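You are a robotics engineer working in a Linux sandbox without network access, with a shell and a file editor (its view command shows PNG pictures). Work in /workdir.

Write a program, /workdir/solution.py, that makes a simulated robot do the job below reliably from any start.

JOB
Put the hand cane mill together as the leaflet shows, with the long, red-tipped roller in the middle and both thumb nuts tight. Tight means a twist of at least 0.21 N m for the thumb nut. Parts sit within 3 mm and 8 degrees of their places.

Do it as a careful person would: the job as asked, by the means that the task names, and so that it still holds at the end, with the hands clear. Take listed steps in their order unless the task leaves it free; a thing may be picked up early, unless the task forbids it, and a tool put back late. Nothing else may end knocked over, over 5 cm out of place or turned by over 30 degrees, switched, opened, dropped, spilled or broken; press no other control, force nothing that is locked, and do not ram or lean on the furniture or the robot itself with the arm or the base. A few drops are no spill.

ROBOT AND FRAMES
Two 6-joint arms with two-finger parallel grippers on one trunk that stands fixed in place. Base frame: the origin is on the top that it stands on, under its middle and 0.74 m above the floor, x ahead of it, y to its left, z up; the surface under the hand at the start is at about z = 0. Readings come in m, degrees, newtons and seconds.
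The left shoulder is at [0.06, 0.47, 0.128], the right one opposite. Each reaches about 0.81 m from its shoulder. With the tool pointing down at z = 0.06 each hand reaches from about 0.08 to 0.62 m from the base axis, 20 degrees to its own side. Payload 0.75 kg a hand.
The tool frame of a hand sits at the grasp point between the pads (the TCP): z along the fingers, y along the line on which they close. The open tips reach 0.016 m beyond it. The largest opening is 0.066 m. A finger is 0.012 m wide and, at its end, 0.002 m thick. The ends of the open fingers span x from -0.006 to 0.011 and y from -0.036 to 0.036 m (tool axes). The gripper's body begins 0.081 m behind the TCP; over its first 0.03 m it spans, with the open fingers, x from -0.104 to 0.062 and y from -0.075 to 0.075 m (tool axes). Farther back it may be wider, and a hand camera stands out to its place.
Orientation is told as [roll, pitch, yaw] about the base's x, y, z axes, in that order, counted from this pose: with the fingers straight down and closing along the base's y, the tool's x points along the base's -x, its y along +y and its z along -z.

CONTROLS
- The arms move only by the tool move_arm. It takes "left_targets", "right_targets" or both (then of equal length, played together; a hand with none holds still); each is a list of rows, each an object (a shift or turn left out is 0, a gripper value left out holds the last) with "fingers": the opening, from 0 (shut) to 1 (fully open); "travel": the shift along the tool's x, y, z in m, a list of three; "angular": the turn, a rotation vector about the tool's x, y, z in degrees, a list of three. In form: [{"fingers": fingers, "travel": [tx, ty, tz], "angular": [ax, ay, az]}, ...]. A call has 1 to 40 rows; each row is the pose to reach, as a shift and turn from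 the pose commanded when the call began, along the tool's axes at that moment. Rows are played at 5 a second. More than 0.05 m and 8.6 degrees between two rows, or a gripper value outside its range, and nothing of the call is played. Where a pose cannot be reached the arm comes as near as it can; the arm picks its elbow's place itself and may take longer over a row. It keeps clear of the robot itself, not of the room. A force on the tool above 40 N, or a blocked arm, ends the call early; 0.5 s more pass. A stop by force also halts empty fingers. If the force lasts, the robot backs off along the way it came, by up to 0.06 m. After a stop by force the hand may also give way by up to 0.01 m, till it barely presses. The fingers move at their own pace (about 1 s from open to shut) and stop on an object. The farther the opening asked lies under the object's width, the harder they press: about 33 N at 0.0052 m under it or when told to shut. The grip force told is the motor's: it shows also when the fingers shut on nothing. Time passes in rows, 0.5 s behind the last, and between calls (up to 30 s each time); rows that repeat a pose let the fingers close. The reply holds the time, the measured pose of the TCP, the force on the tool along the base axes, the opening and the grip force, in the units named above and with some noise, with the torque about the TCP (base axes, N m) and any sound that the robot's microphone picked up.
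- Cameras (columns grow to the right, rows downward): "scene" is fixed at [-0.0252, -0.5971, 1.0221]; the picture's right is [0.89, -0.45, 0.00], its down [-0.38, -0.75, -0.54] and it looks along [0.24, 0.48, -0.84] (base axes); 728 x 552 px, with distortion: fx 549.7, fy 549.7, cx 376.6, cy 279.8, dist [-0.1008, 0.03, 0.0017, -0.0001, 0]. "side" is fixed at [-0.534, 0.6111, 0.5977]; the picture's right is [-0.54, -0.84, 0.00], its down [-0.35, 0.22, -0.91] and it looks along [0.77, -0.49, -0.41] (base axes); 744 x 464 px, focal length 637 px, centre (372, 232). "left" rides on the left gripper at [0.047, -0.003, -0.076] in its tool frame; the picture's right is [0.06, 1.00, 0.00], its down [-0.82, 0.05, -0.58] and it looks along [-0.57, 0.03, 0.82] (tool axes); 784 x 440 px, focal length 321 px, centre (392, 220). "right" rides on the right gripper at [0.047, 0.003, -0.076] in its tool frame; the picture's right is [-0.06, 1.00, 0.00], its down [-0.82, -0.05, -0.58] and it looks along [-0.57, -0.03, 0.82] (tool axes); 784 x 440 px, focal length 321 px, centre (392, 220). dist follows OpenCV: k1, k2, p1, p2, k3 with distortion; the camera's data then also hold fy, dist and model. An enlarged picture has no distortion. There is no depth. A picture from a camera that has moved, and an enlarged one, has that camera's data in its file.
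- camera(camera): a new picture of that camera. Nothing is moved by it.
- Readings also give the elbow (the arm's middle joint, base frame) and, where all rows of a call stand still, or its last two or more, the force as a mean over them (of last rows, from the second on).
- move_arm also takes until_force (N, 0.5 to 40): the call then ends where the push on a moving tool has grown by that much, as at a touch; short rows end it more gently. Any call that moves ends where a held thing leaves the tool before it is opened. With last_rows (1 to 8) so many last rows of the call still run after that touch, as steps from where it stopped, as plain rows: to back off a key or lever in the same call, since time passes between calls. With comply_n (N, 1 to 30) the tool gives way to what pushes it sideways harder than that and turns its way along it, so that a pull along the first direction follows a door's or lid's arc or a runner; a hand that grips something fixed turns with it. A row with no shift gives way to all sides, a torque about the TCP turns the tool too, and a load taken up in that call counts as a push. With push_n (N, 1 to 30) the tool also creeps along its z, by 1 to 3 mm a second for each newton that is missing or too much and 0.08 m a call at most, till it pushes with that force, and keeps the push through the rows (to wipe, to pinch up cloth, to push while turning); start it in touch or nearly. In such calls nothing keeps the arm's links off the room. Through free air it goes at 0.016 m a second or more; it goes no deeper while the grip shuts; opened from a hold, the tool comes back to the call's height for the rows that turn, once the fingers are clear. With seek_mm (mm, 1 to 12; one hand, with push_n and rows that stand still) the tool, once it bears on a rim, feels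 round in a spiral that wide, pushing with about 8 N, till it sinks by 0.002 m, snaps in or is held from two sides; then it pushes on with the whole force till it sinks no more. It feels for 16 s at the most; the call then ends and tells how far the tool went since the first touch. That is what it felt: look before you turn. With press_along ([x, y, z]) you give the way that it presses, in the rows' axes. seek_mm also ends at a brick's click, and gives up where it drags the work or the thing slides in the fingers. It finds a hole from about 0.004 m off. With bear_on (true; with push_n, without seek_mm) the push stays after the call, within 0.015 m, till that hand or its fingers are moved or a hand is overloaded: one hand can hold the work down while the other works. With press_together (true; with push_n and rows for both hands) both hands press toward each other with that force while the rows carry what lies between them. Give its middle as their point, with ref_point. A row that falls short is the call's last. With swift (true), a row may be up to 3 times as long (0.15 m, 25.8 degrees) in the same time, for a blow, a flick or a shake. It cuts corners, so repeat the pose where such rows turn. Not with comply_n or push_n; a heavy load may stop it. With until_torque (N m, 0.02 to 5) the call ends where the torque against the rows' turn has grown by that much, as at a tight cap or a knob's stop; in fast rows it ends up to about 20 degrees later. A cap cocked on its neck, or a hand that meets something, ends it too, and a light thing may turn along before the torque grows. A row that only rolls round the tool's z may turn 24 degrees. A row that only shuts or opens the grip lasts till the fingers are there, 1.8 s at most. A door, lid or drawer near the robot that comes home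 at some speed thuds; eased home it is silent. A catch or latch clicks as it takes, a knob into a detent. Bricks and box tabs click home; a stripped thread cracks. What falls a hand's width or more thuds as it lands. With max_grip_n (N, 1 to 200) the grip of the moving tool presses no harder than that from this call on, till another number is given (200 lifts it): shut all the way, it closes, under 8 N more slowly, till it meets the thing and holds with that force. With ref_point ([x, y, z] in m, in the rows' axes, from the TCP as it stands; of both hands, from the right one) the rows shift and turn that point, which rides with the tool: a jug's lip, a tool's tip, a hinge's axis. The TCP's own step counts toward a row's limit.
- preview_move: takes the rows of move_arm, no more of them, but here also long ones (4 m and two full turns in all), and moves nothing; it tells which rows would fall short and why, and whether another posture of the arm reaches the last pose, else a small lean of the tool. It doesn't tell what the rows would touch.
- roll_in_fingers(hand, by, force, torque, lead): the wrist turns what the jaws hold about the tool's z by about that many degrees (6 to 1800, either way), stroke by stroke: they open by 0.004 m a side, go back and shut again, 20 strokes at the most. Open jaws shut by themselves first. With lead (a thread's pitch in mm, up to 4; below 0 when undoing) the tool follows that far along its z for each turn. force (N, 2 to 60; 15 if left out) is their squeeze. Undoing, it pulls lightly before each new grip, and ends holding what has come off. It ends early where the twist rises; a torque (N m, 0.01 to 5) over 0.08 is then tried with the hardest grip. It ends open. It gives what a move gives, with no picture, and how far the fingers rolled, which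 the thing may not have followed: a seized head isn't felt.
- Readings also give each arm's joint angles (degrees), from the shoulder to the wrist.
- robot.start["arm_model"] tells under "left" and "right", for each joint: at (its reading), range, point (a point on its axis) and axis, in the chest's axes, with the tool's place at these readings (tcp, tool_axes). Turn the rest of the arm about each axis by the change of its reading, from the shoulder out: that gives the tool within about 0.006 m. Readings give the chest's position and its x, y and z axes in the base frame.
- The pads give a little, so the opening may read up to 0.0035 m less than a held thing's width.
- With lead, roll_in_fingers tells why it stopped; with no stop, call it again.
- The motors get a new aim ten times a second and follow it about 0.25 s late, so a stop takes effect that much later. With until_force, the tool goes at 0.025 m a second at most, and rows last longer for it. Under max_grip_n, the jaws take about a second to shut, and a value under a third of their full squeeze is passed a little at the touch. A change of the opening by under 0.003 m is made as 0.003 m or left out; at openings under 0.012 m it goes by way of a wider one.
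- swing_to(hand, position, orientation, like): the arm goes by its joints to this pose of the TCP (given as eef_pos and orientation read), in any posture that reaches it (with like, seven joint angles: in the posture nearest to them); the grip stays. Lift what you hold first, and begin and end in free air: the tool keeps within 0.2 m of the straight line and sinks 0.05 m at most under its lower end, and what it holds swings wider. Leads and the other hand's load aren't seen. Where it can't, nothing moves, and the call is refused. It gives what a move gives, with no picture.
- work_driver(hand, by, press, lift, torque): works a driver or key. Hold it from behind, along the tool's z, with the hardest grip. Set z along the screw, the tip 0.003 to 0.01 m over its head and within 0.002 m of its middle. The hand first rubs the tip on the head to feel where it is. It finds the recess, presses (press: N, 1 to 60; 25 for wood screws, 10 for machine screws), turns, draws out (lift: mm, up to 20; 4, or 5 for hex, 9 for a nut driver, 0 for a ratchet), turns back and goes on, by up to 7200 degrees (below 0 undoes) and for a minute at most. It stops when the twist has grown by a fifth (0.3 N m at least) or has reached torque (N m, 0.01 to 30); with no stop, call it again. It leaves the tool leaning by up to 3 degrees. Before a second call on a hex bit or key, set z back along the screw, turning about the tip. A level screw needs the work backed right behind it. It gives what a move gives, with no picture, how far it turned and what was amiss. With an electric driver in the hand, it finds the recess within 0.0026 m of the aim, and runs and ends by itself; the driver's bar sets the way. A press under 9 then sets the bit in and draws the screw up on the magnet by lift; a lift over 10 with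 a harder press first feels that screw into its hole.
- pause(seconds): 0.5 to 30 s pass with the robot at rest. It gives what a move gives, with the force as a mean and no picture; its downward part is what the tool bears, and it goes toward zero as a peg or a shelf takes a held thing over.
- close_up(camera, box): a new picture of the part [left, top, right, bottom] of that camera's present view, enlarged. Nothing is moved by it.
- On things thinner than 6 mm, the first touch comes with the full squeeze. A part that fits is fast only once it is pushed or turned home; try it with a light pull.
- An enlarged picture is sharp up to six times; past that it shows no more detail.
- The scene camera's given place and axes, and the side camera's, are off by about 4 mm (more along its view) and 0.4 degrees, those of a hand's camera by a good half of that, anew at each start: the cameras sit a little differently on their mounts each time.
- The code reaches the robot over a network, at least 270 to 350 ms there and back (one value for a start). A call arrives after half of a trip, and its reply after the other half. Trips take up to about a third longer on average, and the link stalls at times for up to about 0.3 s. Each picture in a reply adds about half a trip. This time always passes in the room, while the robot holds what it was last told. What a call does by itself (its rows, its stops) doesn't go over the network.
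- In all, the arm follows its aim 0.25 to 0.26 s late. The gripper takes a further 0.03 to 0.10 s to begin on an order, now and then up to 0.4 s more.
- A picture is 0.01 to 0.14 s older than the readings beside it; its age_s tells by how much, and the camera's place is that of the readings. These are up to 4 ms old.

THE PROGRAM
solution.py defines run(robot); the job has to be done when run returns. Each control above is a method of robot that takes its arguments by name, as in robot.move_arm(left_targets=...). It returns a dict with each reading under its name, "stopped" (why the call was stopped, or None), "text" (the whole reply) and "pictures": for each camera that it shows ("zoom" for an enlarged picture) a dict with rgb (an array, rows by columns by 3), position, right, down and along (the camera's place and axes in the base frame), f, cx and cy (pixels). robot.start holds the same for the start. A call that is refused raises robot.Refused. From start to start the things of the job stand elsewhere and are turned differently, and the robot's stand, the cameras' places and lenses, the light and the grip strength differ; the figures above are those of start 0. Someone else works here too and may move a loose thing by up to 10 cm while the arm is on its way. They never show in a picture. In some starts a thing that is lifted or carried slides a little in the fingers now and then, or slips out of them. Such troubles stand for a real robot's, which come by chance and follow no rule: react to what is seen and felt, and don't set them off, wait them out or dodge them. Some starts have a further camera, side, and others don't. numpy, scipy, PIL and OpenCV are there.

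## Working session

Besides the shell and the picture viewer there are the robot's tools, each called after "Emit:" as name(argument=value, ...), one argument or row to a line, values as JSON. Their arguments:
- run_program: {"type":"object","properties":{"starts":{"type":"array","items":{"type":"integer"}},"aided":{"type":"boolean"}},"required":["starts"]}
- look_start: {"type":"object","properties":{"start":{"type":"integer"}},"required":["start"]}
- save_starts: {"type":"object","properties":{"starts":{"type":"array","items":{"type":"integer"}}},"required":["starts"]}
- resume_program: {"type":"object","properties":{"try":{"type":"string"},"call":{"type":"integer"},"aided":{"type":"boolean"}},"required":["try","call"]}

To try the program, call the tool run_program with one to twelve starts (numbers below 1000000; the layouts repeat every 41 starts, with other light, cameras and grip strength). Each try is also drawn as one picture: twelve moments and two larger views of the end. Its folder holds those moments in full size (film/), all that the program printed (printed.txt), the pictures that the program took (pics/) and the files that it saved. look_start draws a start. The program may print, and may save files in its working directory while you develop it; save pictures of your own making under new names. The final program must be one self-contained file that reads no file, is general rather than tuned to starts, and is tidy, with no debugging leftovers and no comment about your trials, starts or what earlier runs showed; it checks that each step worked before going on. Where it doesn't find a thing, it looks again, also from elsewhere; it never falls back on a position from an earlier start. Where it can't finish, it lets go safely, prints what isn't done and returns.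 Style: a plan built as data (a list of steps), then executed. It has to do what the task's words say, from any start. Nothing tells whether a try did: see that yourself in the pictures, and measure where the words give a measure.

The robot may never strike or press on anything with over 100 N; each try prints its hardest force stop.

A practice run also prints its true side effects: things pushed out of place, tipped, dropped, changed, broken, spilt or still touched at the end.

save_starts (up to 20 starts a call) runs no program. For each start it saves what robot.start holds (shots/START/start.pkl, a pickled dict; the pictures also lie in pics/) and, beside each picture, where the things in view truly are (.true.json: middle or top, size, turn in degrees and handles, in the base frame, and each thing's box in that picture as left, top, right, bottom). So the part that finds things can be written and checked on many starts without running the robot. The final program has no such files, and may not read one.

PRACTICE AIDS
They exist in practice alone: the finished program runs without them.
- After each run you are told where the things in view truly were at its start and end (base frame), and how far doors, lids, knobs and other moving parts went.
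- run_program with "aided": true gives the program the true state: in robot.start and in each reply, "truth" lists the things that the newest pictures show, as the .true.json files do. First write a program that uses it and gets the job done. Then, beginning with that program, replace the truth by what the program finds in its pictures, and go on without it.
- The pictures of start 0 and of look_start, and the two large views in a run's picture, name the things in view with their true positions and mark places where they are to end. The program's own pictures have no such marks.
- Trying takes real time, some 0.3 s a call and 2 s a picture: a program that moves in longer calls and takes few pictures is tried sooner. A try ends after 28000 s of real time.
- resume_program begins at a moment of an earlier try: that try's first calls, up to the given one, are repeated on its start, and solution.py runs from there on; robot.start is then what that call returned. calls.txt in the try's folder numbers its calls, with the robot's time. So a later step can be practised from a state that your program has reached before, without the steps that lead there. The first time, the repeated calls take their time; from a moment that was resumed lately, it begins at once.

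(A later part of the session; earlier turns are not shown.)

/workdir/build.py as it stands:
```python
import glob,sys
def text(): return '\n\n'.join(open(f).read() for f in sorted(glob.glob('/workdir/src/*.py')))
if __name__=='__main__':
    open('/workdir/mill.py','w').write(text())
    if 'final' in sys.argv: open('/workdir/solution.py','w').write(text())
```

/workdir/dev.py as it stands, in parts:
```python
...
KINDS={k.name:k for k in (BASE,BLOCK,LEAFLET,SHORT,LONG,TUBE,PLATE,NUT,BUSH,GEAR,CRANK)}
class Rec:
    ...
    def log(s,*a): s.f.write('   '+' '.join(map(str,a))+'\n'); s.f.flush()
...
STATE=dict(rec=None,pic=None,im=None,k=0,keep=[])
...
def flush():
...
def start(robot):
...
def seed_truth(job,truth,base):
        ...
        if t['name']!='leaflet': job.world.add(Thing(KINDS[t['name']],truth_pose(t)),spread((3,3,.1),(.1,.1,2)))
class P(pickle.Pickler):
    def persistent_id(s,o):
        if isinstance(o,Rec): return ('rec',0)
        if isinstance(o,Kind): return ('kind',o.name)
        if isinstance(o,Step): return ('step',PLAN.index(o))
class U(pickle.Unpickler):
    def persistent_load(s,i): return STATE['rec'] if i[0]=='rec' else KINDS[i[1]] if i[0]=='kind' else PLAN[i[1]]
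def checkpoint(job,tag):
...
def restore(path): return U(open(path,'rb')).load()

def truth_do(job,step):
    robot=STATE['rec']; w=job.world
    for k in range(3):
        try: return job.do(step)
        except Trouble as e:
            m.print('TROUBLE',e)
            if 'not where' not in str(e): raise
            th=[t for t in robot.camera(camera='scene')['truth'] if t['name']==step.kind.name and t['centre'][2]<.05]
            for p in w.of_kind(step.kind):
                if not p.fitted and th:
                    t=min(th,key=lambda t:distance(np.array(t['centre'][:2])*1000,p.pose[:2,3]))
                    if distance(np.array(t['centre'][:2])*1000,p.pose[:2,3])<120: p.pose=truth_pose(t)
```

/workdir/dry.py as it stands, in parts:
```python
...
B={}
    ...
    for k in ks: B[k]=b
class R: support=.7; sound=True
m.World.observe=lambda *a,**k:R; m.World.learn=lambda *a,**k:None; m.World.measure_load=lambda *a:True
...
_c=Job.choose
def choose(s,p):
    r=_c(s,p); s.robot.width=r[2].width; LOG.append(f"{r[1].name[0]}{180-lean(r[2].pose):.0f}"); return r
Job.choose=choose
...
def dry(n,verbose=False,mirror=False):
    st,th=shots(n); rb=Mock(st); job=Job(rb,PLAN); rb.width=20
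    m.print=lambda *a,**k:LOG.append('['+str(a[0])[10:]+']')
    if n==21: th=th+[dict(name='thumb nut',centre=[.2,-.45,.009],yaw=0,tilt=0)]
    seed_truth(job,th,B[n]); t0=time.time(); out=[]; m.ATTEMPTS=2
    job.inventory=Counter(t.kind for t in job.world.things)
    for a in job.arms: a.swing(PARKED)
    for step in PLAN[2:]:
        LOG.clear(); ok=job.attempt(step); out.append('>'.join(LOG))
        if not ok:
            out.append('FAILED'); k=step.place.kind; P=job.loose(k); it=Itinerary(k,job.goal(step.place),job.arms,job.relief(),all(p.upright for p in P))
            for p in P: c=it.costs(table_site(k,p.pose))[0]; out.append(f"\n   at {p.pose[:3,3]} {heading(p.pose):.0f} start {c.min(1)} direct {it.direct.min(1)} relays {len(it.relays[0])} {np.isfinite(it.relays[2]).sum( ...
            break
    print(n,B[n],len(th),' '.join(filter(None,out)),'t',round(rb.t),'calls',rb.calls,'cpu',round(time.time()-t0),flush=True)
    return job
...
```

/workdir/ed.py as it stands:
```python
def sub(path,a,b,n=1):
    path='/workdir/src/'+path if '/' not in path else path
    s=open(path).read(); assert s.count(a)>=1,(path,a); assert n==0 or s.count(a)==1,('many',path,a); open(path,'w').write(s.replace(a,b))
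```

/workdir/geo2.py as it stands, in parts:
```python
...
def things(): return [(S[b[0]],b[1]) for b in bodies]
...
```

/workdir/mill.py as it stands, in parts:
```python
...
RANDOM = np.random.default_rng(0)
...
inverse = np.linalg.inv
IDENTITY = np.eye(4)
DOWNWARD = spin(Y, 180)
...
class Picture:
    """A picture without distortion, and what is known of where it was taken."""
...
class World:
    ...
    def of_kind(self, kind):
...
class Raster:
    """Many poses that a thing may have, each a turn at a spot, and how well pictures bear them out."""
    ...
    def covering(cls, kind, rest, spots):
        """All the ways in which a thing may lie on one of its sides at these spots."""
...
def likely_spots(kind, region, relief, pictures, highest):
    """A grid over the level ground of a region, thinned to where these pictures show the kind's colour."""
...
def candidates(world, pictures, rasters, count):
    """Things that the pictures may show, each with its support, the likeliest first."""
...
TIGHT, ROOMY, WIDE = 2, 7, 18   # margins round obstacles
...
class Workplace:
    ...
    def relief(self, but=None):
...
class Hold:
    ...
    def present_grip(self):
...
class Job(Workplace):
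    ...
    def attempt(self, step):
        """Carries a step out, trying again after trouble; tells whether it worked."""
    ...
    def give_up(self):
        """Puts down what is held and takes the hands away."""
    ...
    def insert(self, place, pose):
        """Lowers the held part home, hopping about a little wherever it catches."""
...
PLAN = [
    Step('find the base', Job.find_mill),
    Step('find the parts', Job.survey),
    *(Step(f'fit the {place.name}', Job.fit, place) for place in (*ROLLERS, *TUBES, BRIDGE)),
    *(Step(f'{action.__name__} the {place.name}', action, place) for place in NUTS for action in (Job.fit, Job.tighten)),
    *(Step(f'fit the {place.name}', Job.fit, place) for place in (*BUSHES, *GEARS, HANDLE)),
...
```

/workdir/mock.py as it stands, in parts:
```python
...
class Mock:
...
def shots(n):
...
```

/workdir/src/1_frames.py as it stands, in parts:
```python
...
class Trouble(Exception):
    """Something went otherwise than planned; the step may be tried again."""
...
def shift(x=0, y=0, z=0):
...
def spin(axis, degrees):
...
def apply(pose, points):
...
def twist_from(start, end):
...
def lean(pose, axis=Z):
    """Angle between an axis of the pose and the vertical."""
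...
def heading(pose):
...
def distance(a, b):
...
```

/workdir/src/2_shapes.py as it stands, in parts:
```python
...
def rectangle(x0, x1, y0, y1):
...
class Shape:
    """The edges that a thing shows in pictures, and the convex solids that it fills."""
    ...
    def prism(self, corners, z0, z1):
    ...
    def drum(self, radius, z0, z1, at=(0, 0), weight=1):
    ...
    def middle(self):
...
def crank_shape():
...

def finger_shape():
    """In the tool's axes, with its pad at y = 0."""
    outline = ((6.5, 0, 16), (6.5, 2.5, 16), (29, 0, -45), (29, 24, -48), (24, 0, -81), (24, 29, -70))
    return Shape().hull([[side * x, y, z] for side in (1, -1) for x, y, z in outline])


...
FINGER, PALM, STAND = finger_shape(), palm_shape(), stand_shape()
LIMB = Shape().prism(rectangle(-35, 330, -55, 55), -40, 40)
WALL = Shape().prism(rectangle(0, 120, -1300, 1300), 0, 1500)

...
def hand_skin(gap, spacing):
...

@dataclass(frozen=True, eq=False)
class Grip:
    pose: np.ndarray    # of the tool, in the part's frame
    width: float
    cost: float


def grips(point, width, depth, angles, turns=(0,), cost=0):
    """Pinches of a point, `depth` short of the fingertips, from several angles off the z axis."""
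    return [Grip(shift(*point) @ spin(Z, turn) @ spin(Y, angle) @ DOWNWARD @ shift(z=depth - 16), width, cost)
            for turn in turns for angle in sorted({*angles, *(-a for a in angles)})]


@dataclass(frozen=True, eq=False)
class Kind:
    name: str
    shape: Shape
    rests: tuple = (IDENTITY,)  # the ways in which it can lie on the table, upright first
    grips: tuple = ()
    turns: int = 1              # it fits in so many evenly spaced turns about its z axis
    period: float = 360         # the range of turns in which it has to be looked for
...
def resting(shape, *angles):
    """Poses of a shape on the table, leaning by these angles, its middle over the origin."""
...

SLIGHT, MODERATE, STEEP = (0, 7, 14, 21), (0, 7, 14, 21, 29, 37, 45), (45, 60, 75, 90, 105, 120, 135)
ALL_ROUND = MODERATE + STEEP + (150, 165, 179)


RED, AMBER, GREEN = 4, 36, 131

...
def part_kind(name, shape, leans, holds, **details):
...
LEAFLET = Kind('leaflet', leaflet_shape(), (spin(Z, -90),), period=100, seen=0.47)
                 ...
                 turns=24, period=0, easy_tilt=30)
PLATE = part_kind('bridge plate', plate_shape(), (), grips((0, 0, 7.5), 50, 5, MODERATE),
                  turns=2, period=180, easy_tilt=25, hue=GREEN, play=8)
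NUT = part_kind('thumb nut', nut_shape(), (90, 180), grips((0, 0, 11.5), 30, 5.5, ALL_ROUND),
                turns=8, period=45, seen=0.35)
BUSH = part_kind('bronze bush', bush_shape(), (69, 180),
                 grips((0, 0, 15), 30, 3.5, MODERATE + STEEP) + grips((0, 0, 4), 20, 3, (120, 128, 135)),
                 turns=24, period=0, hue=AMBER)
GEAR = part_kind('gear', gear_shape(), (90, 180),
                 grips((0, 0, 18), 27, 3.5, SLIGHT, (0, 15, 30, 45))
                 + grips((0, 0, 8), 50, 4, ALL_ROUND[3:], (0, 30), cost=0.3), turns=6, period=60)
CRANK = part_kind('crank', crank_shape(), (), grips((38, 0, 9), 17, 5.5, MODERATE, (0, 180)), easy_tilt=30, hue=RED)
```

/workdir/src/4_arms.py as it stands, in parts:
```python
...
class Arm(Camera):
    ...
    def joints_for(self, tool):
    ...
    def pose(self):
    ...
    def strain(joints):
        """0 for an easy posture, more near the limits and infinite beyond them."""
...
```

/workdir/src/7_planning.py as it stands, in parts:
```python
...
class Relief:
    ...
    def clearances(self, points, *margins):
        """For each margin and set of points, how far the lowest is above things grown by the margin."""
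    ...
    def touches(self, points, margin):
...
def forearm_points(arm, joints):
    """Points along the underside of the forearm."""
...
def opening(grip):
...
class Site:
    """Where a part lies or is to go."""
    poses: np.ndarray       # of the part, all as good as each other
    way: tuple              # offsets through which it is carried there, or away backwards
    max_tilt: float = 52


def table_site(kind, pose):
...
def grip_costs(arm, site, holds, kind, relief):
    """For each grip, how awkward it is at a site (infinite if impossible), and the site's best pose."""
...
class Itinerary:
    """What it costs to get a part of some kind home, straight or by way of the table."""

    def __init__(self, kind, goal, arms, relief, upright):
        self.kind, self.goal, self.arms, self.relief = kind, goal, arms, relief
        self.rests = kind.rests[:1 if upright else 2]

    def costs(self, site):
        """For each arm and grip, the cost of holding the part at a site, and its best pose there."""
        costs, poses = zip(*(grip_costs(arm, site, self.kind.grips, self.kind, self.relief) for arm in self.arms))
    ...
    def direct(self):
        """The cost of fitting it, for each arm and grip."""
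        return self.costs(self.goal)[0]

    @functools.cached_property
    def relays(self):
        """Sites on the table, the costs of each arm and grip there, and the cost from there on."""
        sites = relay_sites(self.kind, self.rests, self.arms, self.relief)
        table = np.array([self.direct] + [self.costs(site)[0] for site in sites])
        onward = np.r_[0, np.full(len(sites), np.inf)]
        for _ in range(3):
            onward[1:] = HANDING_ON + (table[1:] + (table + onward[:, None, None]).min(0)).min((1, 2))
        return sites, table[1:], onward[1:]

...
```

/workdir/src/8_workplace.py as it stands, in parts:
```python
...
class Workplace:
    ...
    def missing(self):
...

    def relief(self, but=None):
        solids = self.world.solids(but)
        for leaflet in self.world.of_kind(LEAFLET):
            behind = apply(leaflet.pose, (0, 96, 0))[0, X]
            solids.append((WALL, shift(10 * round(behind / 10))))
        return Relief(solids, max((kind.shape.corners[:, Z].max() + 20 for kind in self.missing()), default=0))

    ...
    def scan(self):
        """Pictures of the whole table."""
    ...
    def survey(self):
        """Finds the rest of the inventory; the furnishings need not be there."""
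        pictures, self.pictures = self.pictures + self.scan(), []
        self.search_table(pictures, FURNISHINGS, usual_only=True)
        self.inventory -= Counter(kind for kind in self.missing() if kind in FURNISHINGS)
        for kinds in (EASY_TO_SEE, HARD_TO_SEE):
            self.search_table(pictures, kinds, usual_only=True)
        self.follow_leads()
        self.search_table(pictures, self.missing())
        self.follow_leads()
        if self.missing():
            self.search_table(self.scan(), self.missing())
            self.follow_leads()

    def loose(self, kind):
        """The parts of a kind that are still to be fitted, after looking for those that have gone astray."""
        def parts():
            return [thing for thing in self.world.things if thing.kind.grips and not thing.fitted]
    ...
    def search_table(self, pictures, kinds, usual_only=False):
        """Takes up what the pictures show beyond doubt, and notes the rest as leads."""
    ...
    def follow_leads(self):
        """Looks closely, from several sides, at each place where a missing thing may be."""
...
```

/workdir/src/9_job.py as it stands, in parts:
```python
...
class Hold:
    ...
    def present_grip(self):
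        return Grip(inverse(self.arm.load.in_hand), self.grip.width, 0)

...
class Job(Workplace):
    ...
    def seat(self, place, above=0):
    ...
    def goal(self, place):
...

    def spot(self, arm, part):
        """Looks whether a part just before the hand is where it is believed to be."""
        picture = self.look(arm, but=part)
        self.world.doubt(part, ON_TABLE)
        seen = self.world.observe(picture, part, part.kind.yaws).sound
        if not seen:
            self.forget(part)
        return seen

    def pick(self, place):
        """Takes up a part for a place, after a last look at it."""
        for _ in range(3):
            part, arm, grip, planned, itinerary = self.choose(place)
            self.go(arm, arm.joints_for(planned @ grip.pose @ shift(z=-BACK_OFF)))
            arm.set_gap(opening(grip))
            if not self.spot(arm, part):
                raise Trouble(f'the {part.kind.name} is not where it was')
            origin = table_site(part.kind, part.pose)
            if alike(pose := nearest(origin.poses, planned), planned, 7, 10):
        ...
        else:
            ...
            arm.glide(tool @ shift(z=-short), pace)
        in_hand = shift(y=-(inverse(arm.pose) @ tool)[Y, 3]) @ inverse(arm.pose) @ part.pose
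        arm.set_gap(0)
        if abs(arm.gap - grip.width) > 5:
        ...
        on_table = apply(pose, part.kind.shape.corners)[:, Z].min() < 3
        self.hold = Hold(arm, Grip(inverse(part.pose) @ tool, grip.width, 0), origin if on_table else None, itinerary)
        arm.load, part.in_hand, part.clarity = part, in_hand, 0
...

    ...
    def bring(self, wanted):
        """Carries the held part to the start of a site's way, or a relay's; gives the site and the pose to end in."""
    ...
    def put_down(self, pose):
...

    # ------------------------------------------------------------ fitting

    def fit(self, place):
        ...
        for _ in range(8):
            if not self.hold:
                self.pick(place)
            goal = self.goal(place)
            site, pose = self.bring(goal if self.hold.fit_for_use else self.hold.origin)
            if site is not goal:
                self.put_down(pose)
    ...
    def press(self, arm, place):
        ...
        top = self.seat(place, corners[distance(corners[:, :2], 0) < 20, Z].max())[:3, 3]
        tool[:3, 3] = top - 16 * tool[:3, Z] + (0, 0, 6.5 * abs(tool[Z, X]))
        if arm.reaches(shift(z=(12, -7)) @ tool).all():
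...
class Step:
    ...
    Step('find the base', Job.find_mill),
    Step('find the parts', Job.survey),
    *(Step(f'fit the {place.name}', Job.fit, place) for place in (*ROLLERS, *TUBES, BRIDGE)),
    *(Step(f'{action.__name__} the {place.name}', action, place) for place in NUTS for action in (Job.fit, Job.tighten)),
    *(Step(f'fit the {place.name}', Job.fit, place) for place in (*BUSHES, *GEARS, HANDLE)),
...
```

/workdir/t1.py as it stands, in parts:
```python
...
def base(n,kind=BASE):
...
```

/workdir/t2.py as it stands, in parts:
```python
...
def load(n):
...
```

```bash
cd /workdir && python3 - <<'EOF'
from dry import *
for n in range(30):
    st,th=shots(n); l=[t for t in th if t['name']=='leaflet']
    print(n,B[n],[(np.round(np.array(t['centre'])*1000)[:2]-B[n]).tolist() for t in l][:1],end=' | ')
import cv2
ims=[cv2.resize(cv2.imread(f'shots/{n}/pics/000_scene.png'),(728,552)) for n in (14,18)]
cv2.imwrite('tmp/v.jpg',np.hstack(ims))
EOF
```

```text
0 (300, -50) [] | 1 (300, -50) [] | 2 (300, 150) [] | 3 (300, -50) [] | 4 (300, -150) [] | 5 (300, 50) [] | 6 (300, 0) [] | 7 (300, 50) [] | 8 (300, -50) [] | 9 (300, 150) [] | 10 (300, -150) [] | 11 (300, 50) [] | 12 (250, 0) [] | 13 (200, -50) [] | 14 (300, 50) [] | 15 (300, 0) [] | 16 (200, -150) [] | 17 (300, -50) [] | 18 (300, -150) [] | 19 (300, -50) [] | 20 (250, -50) [] | 21 (300, -150) [[333.0, -27.0]] | 22 (250, -100) [] | 23 (300, -50) [] | 24 (300, 50) [] | 25 (300, -150) [] | 26 (250, 0) [] | 27 (300, 50) [] | 28 (300, 0) [] | 29 (300, 0) [] | 
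```

View /workdir/tmp/v.jpg

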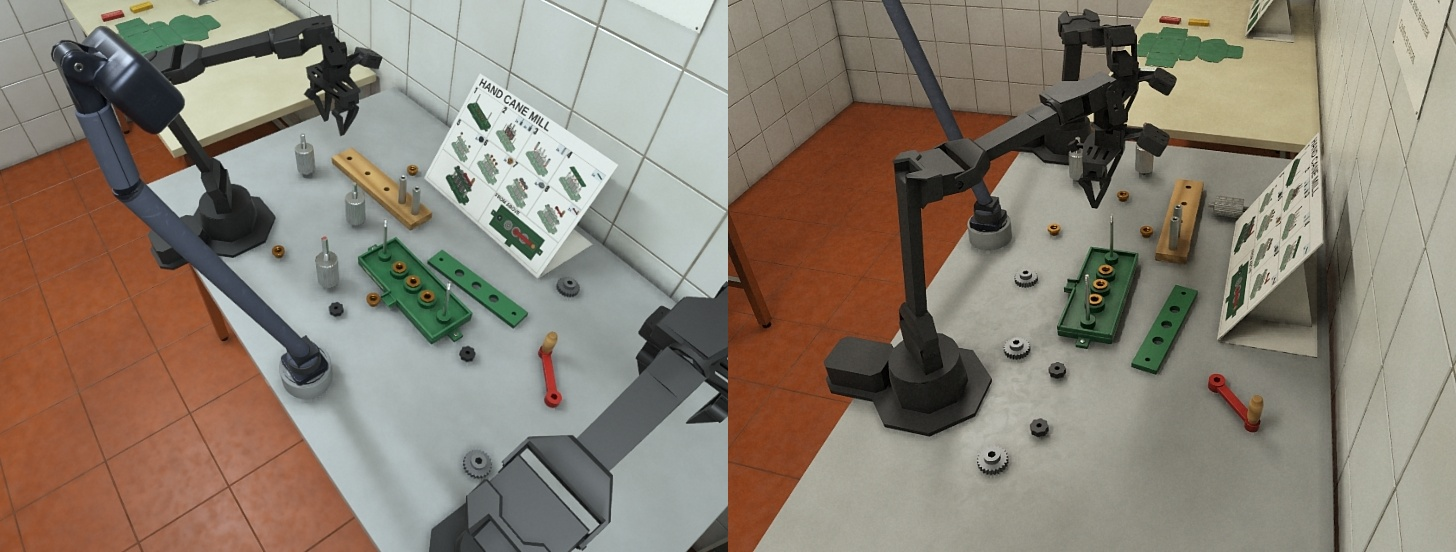

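```bash
cd /workdir && cat > t6.py <<'EOF'
from mock import *
import json
B={}
for ks,b in (((0,1,3,8,17,19,23),(300,-50)),((2,9),(300,150)),((4,10,18,21,25),(300,-150)),((5,7,11,14,24,27),(300,50)),((6,15,28,29),(300,0)),((12,26),(250,0)),((13,),(200,-50)),((16,),(200,-150)),((20,),(250,-50)),((22,),(250,-100))):
    for k in ks: B[k]=b
out={}
for n in map(int,sys.argv[2:]):
    st,th=shots(n); job=Job(Mock(st),PLAN); P=[Picture(c,st['pictures'][c.name]) for c in job.cameras]
    r=[]
    for p in P:
        c=candidates(job.world,[p],[Raster.covering(BASE,IDENTITY,likely_spots(BASE,MILL_AREA,job.relief(),[p],0))],5)
        r.append(''.join('+' if distance(g.pose[:2,3],B[n])<25 else '-' for s,g in c))
    R=[Raster.covering(LEAFLET,LEAFLET.rests[0],likely_spots(LEAFLET,(480,700,-500,500),job.relief(),P,0))]
    s,g=candidates(job.world,P,R,5)[0]; out[n]=g.pose[:2,3].round().tolist()+[round(heading(g.pose))]
    print(n,r,out[n],round(s,2),end=' | ',flush=True)
json.dump(out,open(sys.argv[1],'w'))
EOF
(python3 t6.py tmp/l1.json $(seq 0 14) > tmp/a.txt 2>&1 &  python3 t6.py tmp/l2.json $(seq 15 29) > tmp/b.txt 2>&1; wait); cat tmp/a.txt tmp/b.txt
```

```text
0 ['+----', '++---'] [628.0, -113.0, -85] 0.38 | 1 ['----+', '++---'] [593.0, -28.0, -92] 0.27 | 2 ['++---', '++---'] [620.0, 143.0, -91] 0.37 | 3 ['+----', '+----'] [606.0, -63.0, -99] 0.33 | 4 ['+----', '++++-'] [642.0, -158.0, -89] 0.41 | 5 ['+----', '-----'] [637.0, 167.0, -77] 0.48 | 6 ['++---', '--+--'] [656.0, -5.0, -92] 0.39 | 7 ['+----', '-----'] [642.0, -0.0, -89] 0.33 | 8 ['++---', '+----'] [637.0, -9.0, -86] 0.28 | 9 ['-+---', '+++--'] [669.0, 211.0, -99] 0.34 | 10 ['+----', '+----'] [646.0, -240.0, -91] 0.41 | 11 ['-----', '++---'] [637.0, 99.0, -86] 0.27 | 12 ['+----', '+----'] [610.0, 85.0, -95] 0.32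 | 13 ['+----', '-+---'] [561.0, -32.0, -97] 0.35 | 14 ['+----', '-----'] [660.0, 139.0, -91] 0.38 | 15 ['+----', '-----'] [637.0, -63.0, -83] 0.36 | 16 ['++---', '++---'] [543.0, -185.0, -91] 0.3 | 17 ['++---', '++---'] [588.0, -68.0, -86] 0.34 | 18 ['+----', '+----'] [647.0, -23.0, -92] 0.38 | 19 ['+----', '++---'] [648.0, -157.0, -90] 0.38 | 20 ['++---', '-----'] [561.0, -77.0, -101] 0.38 | 21 ['+----', '-++--'] [628.0, -167.0, -86] 0.38 | 22 ['-----', '+----'] [579.0, -95.0, -86] 0.37 | 23 ['++---', '+----'] [651.0, -63.0, -92] 0.35 | 24 ['-----', '++---'] [633.0, 153.0, -94] 0.31 | 25 ['+-+--', '+++--'] [624.0, -122.0, -92] 0.3 | 26 ['+----', '+----'] [610.0, 18.0, -89] 0.42 | 27 ['+----', '++---'] [624.0, 94.0, -89] 0.3 | 28 ['+-+--', '+----'] [615.0, 40.0, -89] 0.41 | 29 ['+----', '+----'] [620.0, 89.0, -101] 0.35 | 
```

```bash
cd /workdir && python3 - <<'EOF'
from ed import sub
s=open('src/2_shapes.py').read()
i=s.index('@dataclass(frozen=True, eq=False)\nclass Grip'); j=s.index('@dataclass(frozen=True, eq=False)\nclass Kind')
s=s[:i]+'''@dataclass(frozen=True, eq=False)
class Grip:
    pose: np.ndarray    # of the tool, in the part's frame
    width: float
    cost: float = 0
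    aside: float = 0    # the hand stands so far off the part's middle, and draws it over as it shuts


def grips(point, width, depth, angles, turns=(0,), cost=0, aside=0):
    """Pinches of a point, `depth` short of the fingertips, from several angles off the z axis."""
    def pose(turn, angle):
        sine, cosine = abs(math.sin(math.radians(angle))), math.cos(math.radians(angle))
        corner = max(0, FINGERTIP * sine + depth * (cosine - 1)) * (abs(angle) < 55)
        return shift(*point) @ shift(z=corner) @ spin(Z, turn) @ spin(Y, angle) @ DOWNWARD @ shift(0, aside, depth - 16)

    return [Grip(pose(turn, angle), width, cost, aside)
            for turn in turns for angle in sorted({*angles, *(-a for a in angles)})]


'''+s[j:]
s=s.replace('''SLIGHT, MODERATE, STEEP = (0, 7, 14, 21), (0, 7, 14, 21, 29, 37, 45), (45, 60, 75, 90, 105, 120, 135)
ALL_ROUND = MODERATE + STEEP + (150, 165, 179)


RED''','''FROM_ABOVE, FROM_ASIDE = (0, 7, 14, 21, 29, 37, 45, 51), (45, 60, 75, 90, 105, 120, 135)
RED''')
s=s.replace('''    outline = ((6.5, 0, 16), (6.5, 2.5, 16),''','''    outline = ((FINGERTIP, 0, 16), (FINGERTIP, 2.5, 16),''')
s=s.replace('''def finger_shape():''','''FINGERTIP = 6.5     # half its width


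def finger_shape():''')
s=s.replace("grips((0, 0, 7.5), 50, 5, MODERATE),","[grip for aside in (0, 5, -5) for grip in grips((0, 0, 7.5), 50, 5, MODERATE, cost=abs(aside) / 5, aside=aside)],")
s=s.replace("5.5, ALL_ROUND)","5.5, MODERATE + STEEP)")
s=s.replace('''grips((0, 0, 18), 27, 3.5, SLIGHT, (0, 15, 30, 45))
                 + grips((0, 0, 8), 50, 4, ALL_ROUND[3:], (0, 30), cost=0.3)''','''grips((0, 0, 18), 27, 3.5, MODERATE, (0, 15, 30, 45))
                 + grips((0, 0, 6), 50, 1, STEEP, (0, 30), cost=0.3)''')
s=s.replace("(120, 128, 135)","(135,)")
s=s.replace('MODERATE','FROM_ABOVE').replace('STEEP','FROM_ASIDE')
open('src/2_shapes.py','w').write(s)
sub('7_planning.py',"        self.rests = kind.rests[:1 if upright else 2]","        self.rests = (IDENTITY,) if upright else (IDENTITY, *resting(kind.shape, 90))")
sub('7_planning.py',"    max_tilt: float = 52","    max_tilt: float = 53")
sub('9_job.py','''        in_hand = shift(y=-(inverse(arm.pose) @ tool)[Y, 3]) @ inverse(arm.pose) @ part.pose
''','''        centred = tool @ shift(y=-grip.aside)
        in_hand = shift(y=-(inverse(arm.pose) @ centred)[Y, 3]) @ inverse(arm.pose) @ part.pose
''')
sub('9_job.py',"Grip(inverse(part.pose) @ tool, grip.width, 0)","Grip(inverse(part.pose) @ centred, grip.width)")
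sub('9_job.py',"self.grip.width, 0)","self.grip.width)")
sub('9_job.py',"6.5 * abs(tool[Z, X])","FINGERTIP * abs(tool[Z, X])")
sub('/workdir/dry.py',"job.inventory=Counter","l=LF[str(n)]; job.world.of_kind(LEAFLET)[0].pose=shift(l[0],l[1])@spin(Z,l[2]); job.inventory=Counter")
sub('/workdir/dry.py',"class R:","import json; LF={**json.load(open('/workdir/tmp/l1.json')),**json.load(open('/workdir/tmp/l2.json'))}\nclass R:")
EOF
python3 build.py; (python3 dry.py 1 6 13 14  > tmp/a.txt 2>&1 &  python3 dry.py 16 18 26 9 > tmp/b.txt 2>&1; wait); cat tmp/a.txt tmp/b.txt | cut -c1-200
```

```text
1 (300, -50) 16 l14 l0 l45>r7 l0 l0>r0 r0 r14 r0 r7 l7 l0>r0 r0 r7 r14 r0 t 1203 calls 422 cpu 13
6 (300, 0) 16 l45 l0 l51>r0 l0 l0>r7 r7 l0 r0 l7 l14 l135>l45 r7 r14 r0 r0 t 1236 calls 426 cpu 19
13 (200, -50) 16 l14 l14 l45>r7 l0 l0>r0 r0 l7 r0 l7 l0 l7>r0 r0 r0 [fit the right gear: cannot get at a gear]>[fit the right gear: cannot get at a gear] FAILED 
   at [ 87. -72.   0.] -90 start [inf inf] direct [1.17 0.  ] relays 8 8 t 1050 calls 368 cpu 16
14 (300, 50) 16 l0 l0 l0 l0 l7>r7 l14 l7 r0 l0 l0 l7 r14 r7>l7 r14 r7 t 1186 calls 403 cpu 14
16 (200, -150) 16 r7 l21 l0>r7 r7 r14 r0 r0 r0 r7 l0>r0 l0>r0 r0 r14 [fit the right gear: cannot get at a gear]>[fit the right gear: cannot get at a gear] FAILED 
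   at [ 29. -93.   0.] 113 start [inf inf] direct [5.45 0.  ] relays 8 8 t 1036 calls 372 cpu 13
18 (300, -150) 16 l0>r7 l21 l45>r7 r14 l0>r0 r0 r0 r0 r14 l0>r0 l14>r0 r0 r0 r7 r0 t 1325 calls 463 cpu 17
26 (250, 0) 16 l0 l0 l45>r0 l0 l0>r0 r0 r7>l0 r51>r0 l0 l14 l14 r0 r7 r21 r0 t 1254 calls 439 cpu 16
9 (300, 150) 16 l0 l45 l75>l51>l0 l0 l0 l0 l7 r14 l0 l0 l14 l0 r0>l0 r7>l0 r0>l7 t 1287 calls 454 cpu 22
```

```bash
cd /workdir && cat > t7.py <<'EOF'
from dry import *
for n,xy in ((13,(87,-72)),(16,(29,-93))):
    st,th=shots(n); job=Job(Mock(st),PLAN); seed_truth(job,th,B[n]); job.world.things.pop(1); job.inventory=Counter(); rel=job.relief(); arm=job.arms[1]
    print(n,[(t.kind.name,t.pose[:2,3].round().tolist()) for t in job.world.things if distance(t.pose[:2,3],xy)<150])
    for a in (14,21,29,37,45,51,56):
        out=[]
        for g in grips((0,0,18),27,3.5,(a,)):
            T=shift(*xy)@spin(Z,np.arange(0,360,5))@g.pose
            W=np.stack([T,shift(z=32)@T,T@shift(z=-55)],1); J=arm.joints_for(W); ok=np.isfinite(arm.strain(J)).all(1)
            free=~rel.touches(apply(W,hand_skin(45,7)),TIGHT).any(1); fa=~rel.touches(forearm_points(arm,np.nan_to_num(J)),WIDE).any(1)
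            out.append((ok.sum(),free.sum(),(ok&free).sum(),(ok&free&fa).sum()))
        print(a,np.array(out).tolist(),J[np.nanargmin(J[:,0,0]),0].round())
EOF
python3 t7.py
```

```text
13 [('base', [200.0, -50.0]), ('gear', [87.0, -72.0])]
14 [[0, 10, 0, 0], [0, 21, 0, 0]] [ 79.  18. 107.  17.  57.  79.]
21 [[6, 29, 6, 6], [6, 25, 5, 5]] [ 75.  18. 108.  25.  57.  75.]
29 [[17, 31, 15, 15], [17, 28, 13, 13]] [ 71.  18. 111.  36.  56.  70.]
37 [[22, 30, 18, 18], [22, 26, 14, 14]] [ 67.  18. 114.  46.  56.  63.]
45 [[25, 16, 5, 5], [25, 16, 5, 5]] [ 64.  21. 115.  55.  60.  54.]
51 [[24, 15, 2, 2], [24, 10, 1, 1]] [ 62.  21. 119.  64.  60.  48.]
56 [[21, 0, 0, 0], [21, 0, 0, 0]] [ 60.  24. 119.  68.  63.  42.]
16 [('gear', [29.0, -93.0])]
14 [[0, 0, 0, 0], [0, 20, 0, 0]] [ 87.  14. 112.  17.  54.  82.]
21 [[0, 4, 0, 0], [0, 24, 0, 0]] [ 83.  15. 113.  26.  56.  73.]
29 [[0, 28, 0, 0], [0, 28, 0, 0]] [ 79.  15. 115.  36.  56.  67.]
37 [[5, 30, 5, 5], [5, 30, 5, 5]] [ 75.  16. 118.  46.  56.  60.]
45 [[13, 33, 13, 13], [13, 21, 2, 2]] [ 71.  17. 122.  57.  57.  52.]
51 [[17, 31, 12, 12], [17, 13, 0, 0]] [ 69.  20. 122.  63.  61.  45.]
56 [[18, 0, 0, 0], [18, 0, 0, 0]] [ 67.  21. 126.  71.  61.  39.]
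```

```bash
cd /workdir && python3 - <<'EOF'
from ed import sub
sub('2_shapes.py',"WALL = Shape()","FINISHED_MILL = Shape().prism(rectangle(-32, 32, -132, 132), 0, 155).drum(12, 0, 175, weight=0)\nWALL = Shape()")
sub('2_shapes.py',"[grip for aside in (0, 5, -5) for grip in grips((0, 0, 7.5), 50, 5, FROM_ABOVE, cost=abs(aside) / 5, aside=aside)],",
"\n                  [grip for aside in (0, 5, -5)\n                   for grip in grips((0, 0, 7.5), 50, 5, FROM_ABOVE, cost=abs(aside) / 5, aside=aside)],")
sub('2_shapes.py',"(), \n","(),\n")
sub('7_planning.py','''    """What it costs to get a part of some kind home, straight or by way of the table."""''',
'''    """What it costs to get a part to a goal, straight or by way of the table; with no goal, to any free place."""''')
sub('7_planning.py','''        return self.costs(self.goal)[0]
''','''        return self.costs(self.goal)[0] if self.goal else np.full((len(self.arms), len(self.kind.grips)), np.inf)
''')
sub('7_planning.py','''        onward = np.r_[0, np.full(len(sites), np.inf)]
        for _ in range(3):
''','''        onward = np.r_[0, np.full(len(sites), np.inf if self.goal else 0)]
        for _ in range(3 if self.goal else 0):
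''')
sub('8_workplace.py','''    def relief(self, but=None):
        solids = self.world.solids(but)
''','''    def relief(self, *more):
        solids = self.world.solids() + list(more)
''')
s=open('src/9_job.py').read()
i=s.index('    def choose'); j=s.index('    def spot')
s=s[:i]+'''    def choose(self, parts, goal):
        """The part, arm and grip with which a goal is most easily reached; after failures, less surely so."""
        kind = parts[0].kind
        itinerary = Itinerary(kind, goal, self.arms, self.relief(), all(part.upright for part in parts))
        costs, poses = zip(*(itinerary.costs(table_site(kind, part.pose)) for part in parts))
        totals = itinerary.totals(np.array(costs) + RANDOM.uniform(0, 0.4 * self.failures, np.shape(costs)))
        if totals.min() == np.inf:
            raise Trouble(f'cannot get at a {kind.name}')
        part, arm, grip = np.unravel_index(totals.argmin(), totals.shape)
        return parts[part], self.arms[arm], kind.grips[grip], poses[part][arm, grip], itinerary

'''+s[j:]
s=s.replace('''    def pick(self, place):
        """Takes up a part for a place, after a last look at it."""''','''    def pick(self, parts, goal):
        """Takes up one of these parts, after a last look at it."""''').replace("self.choose(place)","self.choose(parts, goal)")
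s=s.replace('''            if not self.hold:
                self.pick(place)
''','''            if not self.hold:
                parts = self.loose(place.kind)
                in_the_way = [part for part in parts if distance(part.pose[:2, 3], self.seat(place)[:2, 3]) < 30]
                self.pick(in_the_way or parts, self.goal(place))
''')
s=s.replace('''    # ------------------------------------------------------------ fitting
''','''    def make_room(self):
        """Moves the parts that could not be got at once the mill stands beside them."""
        def free(part, relief):
            site = table_site(part.kind, part.pose)
            return any(np.isfinite(grip_costs(arm, site, part.kind.grips, part.kind, relief)[0]).any() for arm in self.arms)

        for kind in (PLATE, NUT, BUSH, GEAR, CRANK):
            if self.hold:
                self.put_down(self.bring(None)[1])
            for part in self.loose(kind):
                if not free(part, self.relief((FINISHED_MILL, self.base.pose))) and free(part, self.relief()):
                    self.pick([part], None)
                    self.put_down(self.bring(None)[1])

    # ------------------------------------------------------------ fitting
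''')
s=s.replace('''    Step('find the parts', Job.survey),
''','''    Step('find the parts', Job.survey),
    Step('make room round the mill', Job.make_room),
''')
open('src/9_job.py','w').write(s)
sub('8_workplace.py','''            self.search_table(self.scan(), self.missing())
            self.follow_leads()
        return [part for part in parts() if part.kind is kind]
''','''            self.search_table(self.scan(), self.missing())
            self.follow_leads()
        if not any(part.kind is kind for part in parts()):
            raise Trouble(f'cannot find a {kind.name}')
        return [part for part in parts() if part.kind is kind]
''')
sub('/workdir/dry.py',"def choose(s,p):\n    r=_c(s,p)","def choose(s,*p):\n    r=_c(s,*p)")
sub('/workdir/dry.py',"LOG.append(f\"{r[1].name[0]}","LOG.append(f\"{'' if p[1] else '*'+r[0].kind.name[-4:]}{r[1].name[0]}")
EOF
python3 build.py; (python3 dry.py $(seq 0 14)  > tmp/a.txt 2>&1 &  python3 dry.py $(seq 15 29) > tmp/b.txt 2>&1; wait); cat tmp/a.txt tmp/b.txt | grep "\*\|\[\|Err" | cut -c1-200
```

```text
0 (300, -50) 16 *bushl0 r0 l0 l21 l0 l7>r7 r0 r14 r0 l14 l0 l7>r0 r0 r7 r14 r0 t 1203 calls 420 cpu 15
1 (300, -50) 16 *later0 l14 l0 l45>r7 l0 l0>r0 r0 r14 r0 r7 l7 l0>r0 r0 r7 r14 r0 t 1270 calls 442 cpu 18
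13 (200, -50) 16 *gearr21 l14 l14 l45>r7 l0 l0>r0 r0 l7 r0 l7 l0 l7>r0 r0 r0 r0 [fit the crank: cannot get at a crank]>[fit the crank: cannot get at a crank] FAILED 
   at [  65.19 -308.05    0.  ] 147 start [inf inf] direct [0.86 0.01] relays 60 60 t 1176 calls 412 cpu 20
16 (200, -150) 16 *gearr37>*gearr14 r7 l21 l0>r7 r7 r14 r0 r0 r0 r7 l0>r0 l0>r0 r0 r0 r0 r0 t 1287 calls 459 cpu 18
26 (250, 0) 16 * nutr51 l0 l0 l45>r0 l0 l7>r0 r0 l7 r7 l0 l14 l14 r0 r7 r21 r0 t 1222 calls 424 cpu 17
```

```bash
cd /workdir && cat > t7.py <<'EOF'
from dry import *
n=13; st,th=shots(n); job=Job(Mock(st),PLAN); seed_truth(job,th,B[n]); job.world.things.pop(1); job.inventory=Counter(); rel=job.relief(); arm=job.arms[1]
P=job.world.of_kind(CRANK)[0].pose
for name,G in (('38',grips((38,0,9),17,5.5,(21,29,37,45,51),(0,180))),('55',grips((55,0,9),17,5.5,(21,29,37,45),(0,180))),('hub',grips((0,0,12),30,6,(14,21,29,37),(0,30,-30,180,150,210)))):
    for g in G:
        T=P@g.pose; W=np.stack([T,shift(z=32)@T,T@shift(z=-55)]); J=arm.joints_for(W); ok=np.isfinite(arm.strain(J)).all()
        if J[0,0]<76: print(name,round(180-lean(g.pose)),ok,rel.clearances(apply(W,hand_skin(opening(g),7)),TIGHT)[0].round(),rel.clearances(forearm_points(arm,np.nan_to_num(J)),WIDE)[0].round(),J[0].round(),J[2].round())
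EOF
python3 t7.py | head -40
```

```text
38 51 True [-124.  -92.  -90.] [94. 74. 75.] [  40.   -2.  163.   61.   58. -159.] [  26.  -11.  159.   44.   71. -152.]
38 45 True [-115.  -83.  -77.] [65. 48. 86.] [  46.   -8.  164.   59.   54. -150.] [  32.  -18.  159.   43.   69. -142.]
38 37 True [-105.  -73.  -61.] [39. 60. 68.] [  55.  -15.  163.   53.   48. -134.] [  42.  -27.  158.   40.   66. -128.]
38 29 True [-72. -40. -47.] [50. 70. 79.] [  65.  -20.  162.   44.   43. -116.] [  54.  -32.  157.   33.   61. -111.]
38 21 False [  3.  35. -35.] [58. 78. 89.] [ 76. -22. 159.  32.  40. -96.] [ 68. -34. 154.  25.  58. -92.]
38 21 False [  3.  35. -35.] [58. 78. 89.] [ 76. -22. 159.  32.  40.  84.] [ 68. -34. 154.  25.  58.  88.]
38 29 True [-76. -44. -47.] [50. 70. 79.] [ 65. -20. 162.  44.  43.  64.] [ 54. -32. 157.  33.  61.  69.]
38 37 True [-105.  -73.  -61.] [39. 60. 68.] [ 55. -15. 163.  53.  48.  46.] [ 42. -27. 158.  40.  66.  52.]
38 45 True [-115.  -83.  -77.] [65. 48. 86.] [ 46.  -8. 164.  59.  54.  30.] [ 32. -18. 159.  43.  69.  38.]
38 51 True [-124.  -92.  -90.] [94. 74. 75.] [ 40.  -2. 163.  61.  58.  21.] [ 26. -11. 159.  44.  71.  28.]
55 45 True [-97. -65. -77.] [65. 48. 53.] [  53.   -9.  164.   64.   52. -148.] [  38.  -20.  160.   47.   67. -139.]
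55 37 True [-84. -52. -61.] [39. 60. 67.] [  62.  -15.  163.   57.   45. -131.] [  48.  -27.  159.   42.   63. -123.]
55 29 True [  3.  35. -47.] [50. 70. 79.] [  72.  -19.  161.   47.   40. -112.] [  61.  -32.  157.   35.   58. -105.]
55 29 True [  3.  35. -47.] [50. 70. 79.] [ 72. -19. 161.  47.  40.  68.] [ 61. -32. 157.  35.  58.  75.]
55 37 True [-84. -52. -61.] [39. 60. 67.] [ 62. -15. 163.  57.  45.  49.] [ 48. -27. 159.  42.  63.  57.]
55 45 True [-100.  -68.  -77.] [65. 48. 53.] [ 53.  -9. 164.  64.  52.  32.] [ 38. -20. 160.  47.  67.  41.]
hub 37 True [-102.  -70.  -58.] [77. 62. 71.] [  40.  -15.  162.   45.   55. -140.] [  28.  -24.  156.   34.   71. -136.]
hub 29 True [-92. -60. -44.] [51. 71. 82.] [  50.  -21.  161.   39.   51. -125.] [  39.  -31.  155.   30.   68. -122.]
hub 21 True [-84. -52. -33.] [59. 78. 90.] [  61.  -24.  160.   30.   47. -107.] [  52.  -35.  154.   23.   64. -105.]
hub 14 True [-78. -46. -25.] [64. 83. 96.] [ 70. -25. 159.  20.  45. -90.] [ 65. -36. 153.  16.  62. -89.]
hub 37 True [ 6. 38. 50.] [139. 127. 162.] [  50.   -4.  151.   33.   63. -150.] [  43.  -10.  144.   27.   75. -148.]
hub 29 True [ 6. 38. 54.] [120. 133. 140.] [  56.  -11.  152.   29.   58. -141.] [  49.  -17.  145.   24.   72. -139.]
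hub 21 True [ 6. 38. 57.] [ 93. 109. 119.] [  63.  -16.  154.   24.   53. -130.] [  57.  -23.  147.   20.   68. -129.]
hub 14 True [ 6. 38. 59.] [ 96. 111. 122.] [  71.  -19.  155.   18.   50. -118.] [  66.  -28.  148.   14.   65. -117.]
hub 37 False [-112.  -80.  -94.] [-31.   1.  13.] [  38.  -33.  173.   54.   47. -120.] [  14.  -47.  167.   38.   74. -118.]
hub 29 False [-92. -60. -75.] [-15.  17.  33.] [ 54. -36. 170.  42.  40. -94.] [ 37. -52. 164.  32.  66. -93.]
hub 21 True [-60. -28. -55.] [25. 50. 48.] [ 67. -35. 166.  27.  38. -69.] [ 58. -49. 160.  21.  60. -68.]
hub 14 True [-78. -46. -25.] [64. 83. 96.] [ 70. -25. 159.  20.  45.  90.] [ 65. -36. 153.  16.  62.  91.]
hub 21 True [-84. -52. -33.] [59. 78. 90.] [ 61. -24. 160.  30.  47.  73.] [ 52. -35. 154.  23.  64.  75.]
hub 29 True [-92. -60. -44.] [51. 71. 82.] [ 50. -21. 161.  39.  51.  55.] [ 39. -31. 155.  30.  68.  58.]
hub 37 True [-102.  -70.  -58.] [77. 62. 71.] [ 40. -15. 162.  45.  55.  40.] [ 28. -24. 156.  34.  71.  44.]
hub 21 True [-95. -63. -53.] [25. 50. 48.] [ 67. -35. 166.  27.  38. 111.] [ 58. -49. 160.  21.  60. 112.]
hub 29 False [-114.  -82.  -75.] [-15.  17.  33.] [ 54. -36. 170.  42.  40.  86.] [ 37. -52. 164.  32.  66.  87.]
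hub 37 False [-134. -102.  -94.] [-31.   1.  13.] [ 38. -33. 173.  54.  47.  60.] [ 14. -47. 167.  38.  74.  62.]
hub 14 True [ 6. 38. 59.] [ 96. 111. 122.] [ 71. -19. 155.  18.  50.  62.] [ 66. -28. 148.  14.  65.  63.]
hub 21 True [ 6. 38. 57.] [ 93. 109. 119.] [ 63. -16. 154.  24.  53.  50.] [ 57. -23. 147.  20.  68.  51.]
hub 29 True [ 6. 38. 54.] [120. 133. 140.] [ 56. -11. 152.  29.  58.  39.] [ 49. -17. 145.  24.  72.  41.]
hub 37 True [ 6. 38. 50.] [139. 127. 162.] [ 50.  -4. 151.  33.  63.  30.] [ 43. -10. 144.  27.  75.  32.]
```

```bash
cd /workdir && python3 - <<'EOF'
from ed import sub
sub('2_shapes.py',"CRANK = part_kind('crank', crank_shape(), (), grips((38, 0, 9), 17, 5.5, FROM_ABOVE, (0, 180)), easy_tilt=30, hue=RED)",
"""CRANK = part_kind('crank', crank_shape(), (),
                  grips((38, 0, 9), 17, 5.5, FROM_ABOVE, (0, 180)) + grips((55, 0, 9), 17, 5.5, FROM_ABOVE, (0, 180), 0.4)
                  + grips((0, 0, 11), 30, 6, (0, 14, 29), (-35, 0, 35, 145, 180, 215), 1.5), easy_tilt=30, hue=RED)""")
EOF
python3 build.py; python3 dry.py 13
cat > solution.py <<'EOF'
import sys; sys.path.insert(0,'/workdir')
import dev
def run(robot): dev.main(robot)
EOF
python3 - <<'EOF'
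s=open('/workdir/dev.py').read()
i=s.index('def truth_do')
s=s[:i]+'''
def wrap(cls,name,after):
    f=getattr(cls,name)
    def g(self,*a,**k):
        r=f(self,*a,**k); after(self,r,*a); return r
    setattr(cls,name,g)
def ang(p): return f"{lean(p):.0f}/{heading(p):.0f}"
def instrument(rec):
    L=rec.log
    wrap(Job,'choose',lambda s,r,*a:L('CHOOSE',r[0].kind.name,r[0].pose[:3,3].round(),ang(r[0].pose),r[1].name,f'angle {180-lean(r[2].pose):.0f} w {r[2].width} tilt {180-lean(r[3]@r[2].pose):.0f}'))
    wrap(Job,'check_load',lambda s,r:L('LOAD',s.hold.seen,twist_from(s.hold.grip.pose,s.hold.present_grip.pose)*[1,1,1,57.3,57.3,57.3],f'gap {s.hold.arm.gap:.1f}'))
    wrap(Job,'carry',lambda s,r,p,*a:L('CARRY',p[:3,3].round(1),'miss',r.round(1)))
    wrap(Job,'confirm',lambda s,r,arm,part,seat,*a:L('SEATED',(part.pose[:3,3]-seat[:3,3]).round(1),ang(part.pose)))
    wrap(Workplace,'forget',lambda s,r,t:L('FORGET',t.kind.name,t.pose[:3,3].round()))
    wrap(World,'add',lambda s,r,t,*a:L('ADD',t.kind.name,t.middle.round(),ang(t.pose)))
    wrap(Arm,'roll',lambda s,r,*a:L('ROLL',a,r))
    c=m.candidates
    def cand(*a):
        on=STATE.get('on',True); STATE['on']=False; r=c(*a); STATE['on']=on
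        L('CANDS',' '.join(f"{g.kind.name[0]}{g.kind.name.split()[-1][:2]}{lean(g.pose):.0f}({g.middle[0]:.0f},{g.middle[1]:.0f})={s:.2f}" for s,g in r[:9]),f'cpu {time.process_time():.0f}'); return r
    m.candidates=cand
def main(robot,first=0,last=99,ck=None):
    rec=start(robot); instrument(rec)
    try:
        job=restore(ck) if ck else Job(rec,PLAN)
        for i,step in list(enumerate(PLAN))[first:last]:
            rec.log('STEP',i,step.title,f'cpu {time.process_time():.0f}')
            if not job.attempt(step):
                checkpoint(job,'fail'); job.give_up(); builtins.print('NOT DONE',step.title); break
            if i: checkpoint(job,i)
        else: builtins.print('DONE')
    except Exception: builtins.print(traceback.format_exc()[-900:])
    builtins.print(rec.n,'calls cpu',round(time.process_time())); flush()
'''
s=s.replace("        if isinstance(o,Step): return ('step',PLAN.index(o))","        if isinstance(o,Place): return ('place',o.name)\n        if isinstance(o,Shape) and o in SHAPES: return ('shape',SHAPES.index(o))")
s=s.replace("else PLAN[i[1]]","else SHAPES[i[1]] if i[0]=='shape' else next(t.place for t in PLAN if t.place and t.place.name==i[1])")
s=s.replace("class P(pickle.Pickler):","SHAPES=[FINGER,PALM,LIMB,STAND]+[k.shape for k in KINDS.values()]\nclass P(pickle.Pickler):")
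s=s.replace("        if isinstance(o,Rec): return ('rec',0)","        if isinstance(o,Rec): return ('rec',0)\n        if isinstance(o,Relief): o.levels={}")
open('/workdir/dev.py','w').write(s)
EOF
python3 -c "import dev"
```

```text
13 (200, -50) 16 *gearr21 l14 l14 l45>r7 l0 l0>r0 r0 l7 r0 l7 l0 l7>r0 r0 r0 r0 r14>r0 t 1290 calls 450 cpu 22
```

```bash
cd /workdir && df -h . | tail -1; du -sh runs
```

```text
/dev/vda        252G  3.1G   79G   4% /
1.3G	runs
```

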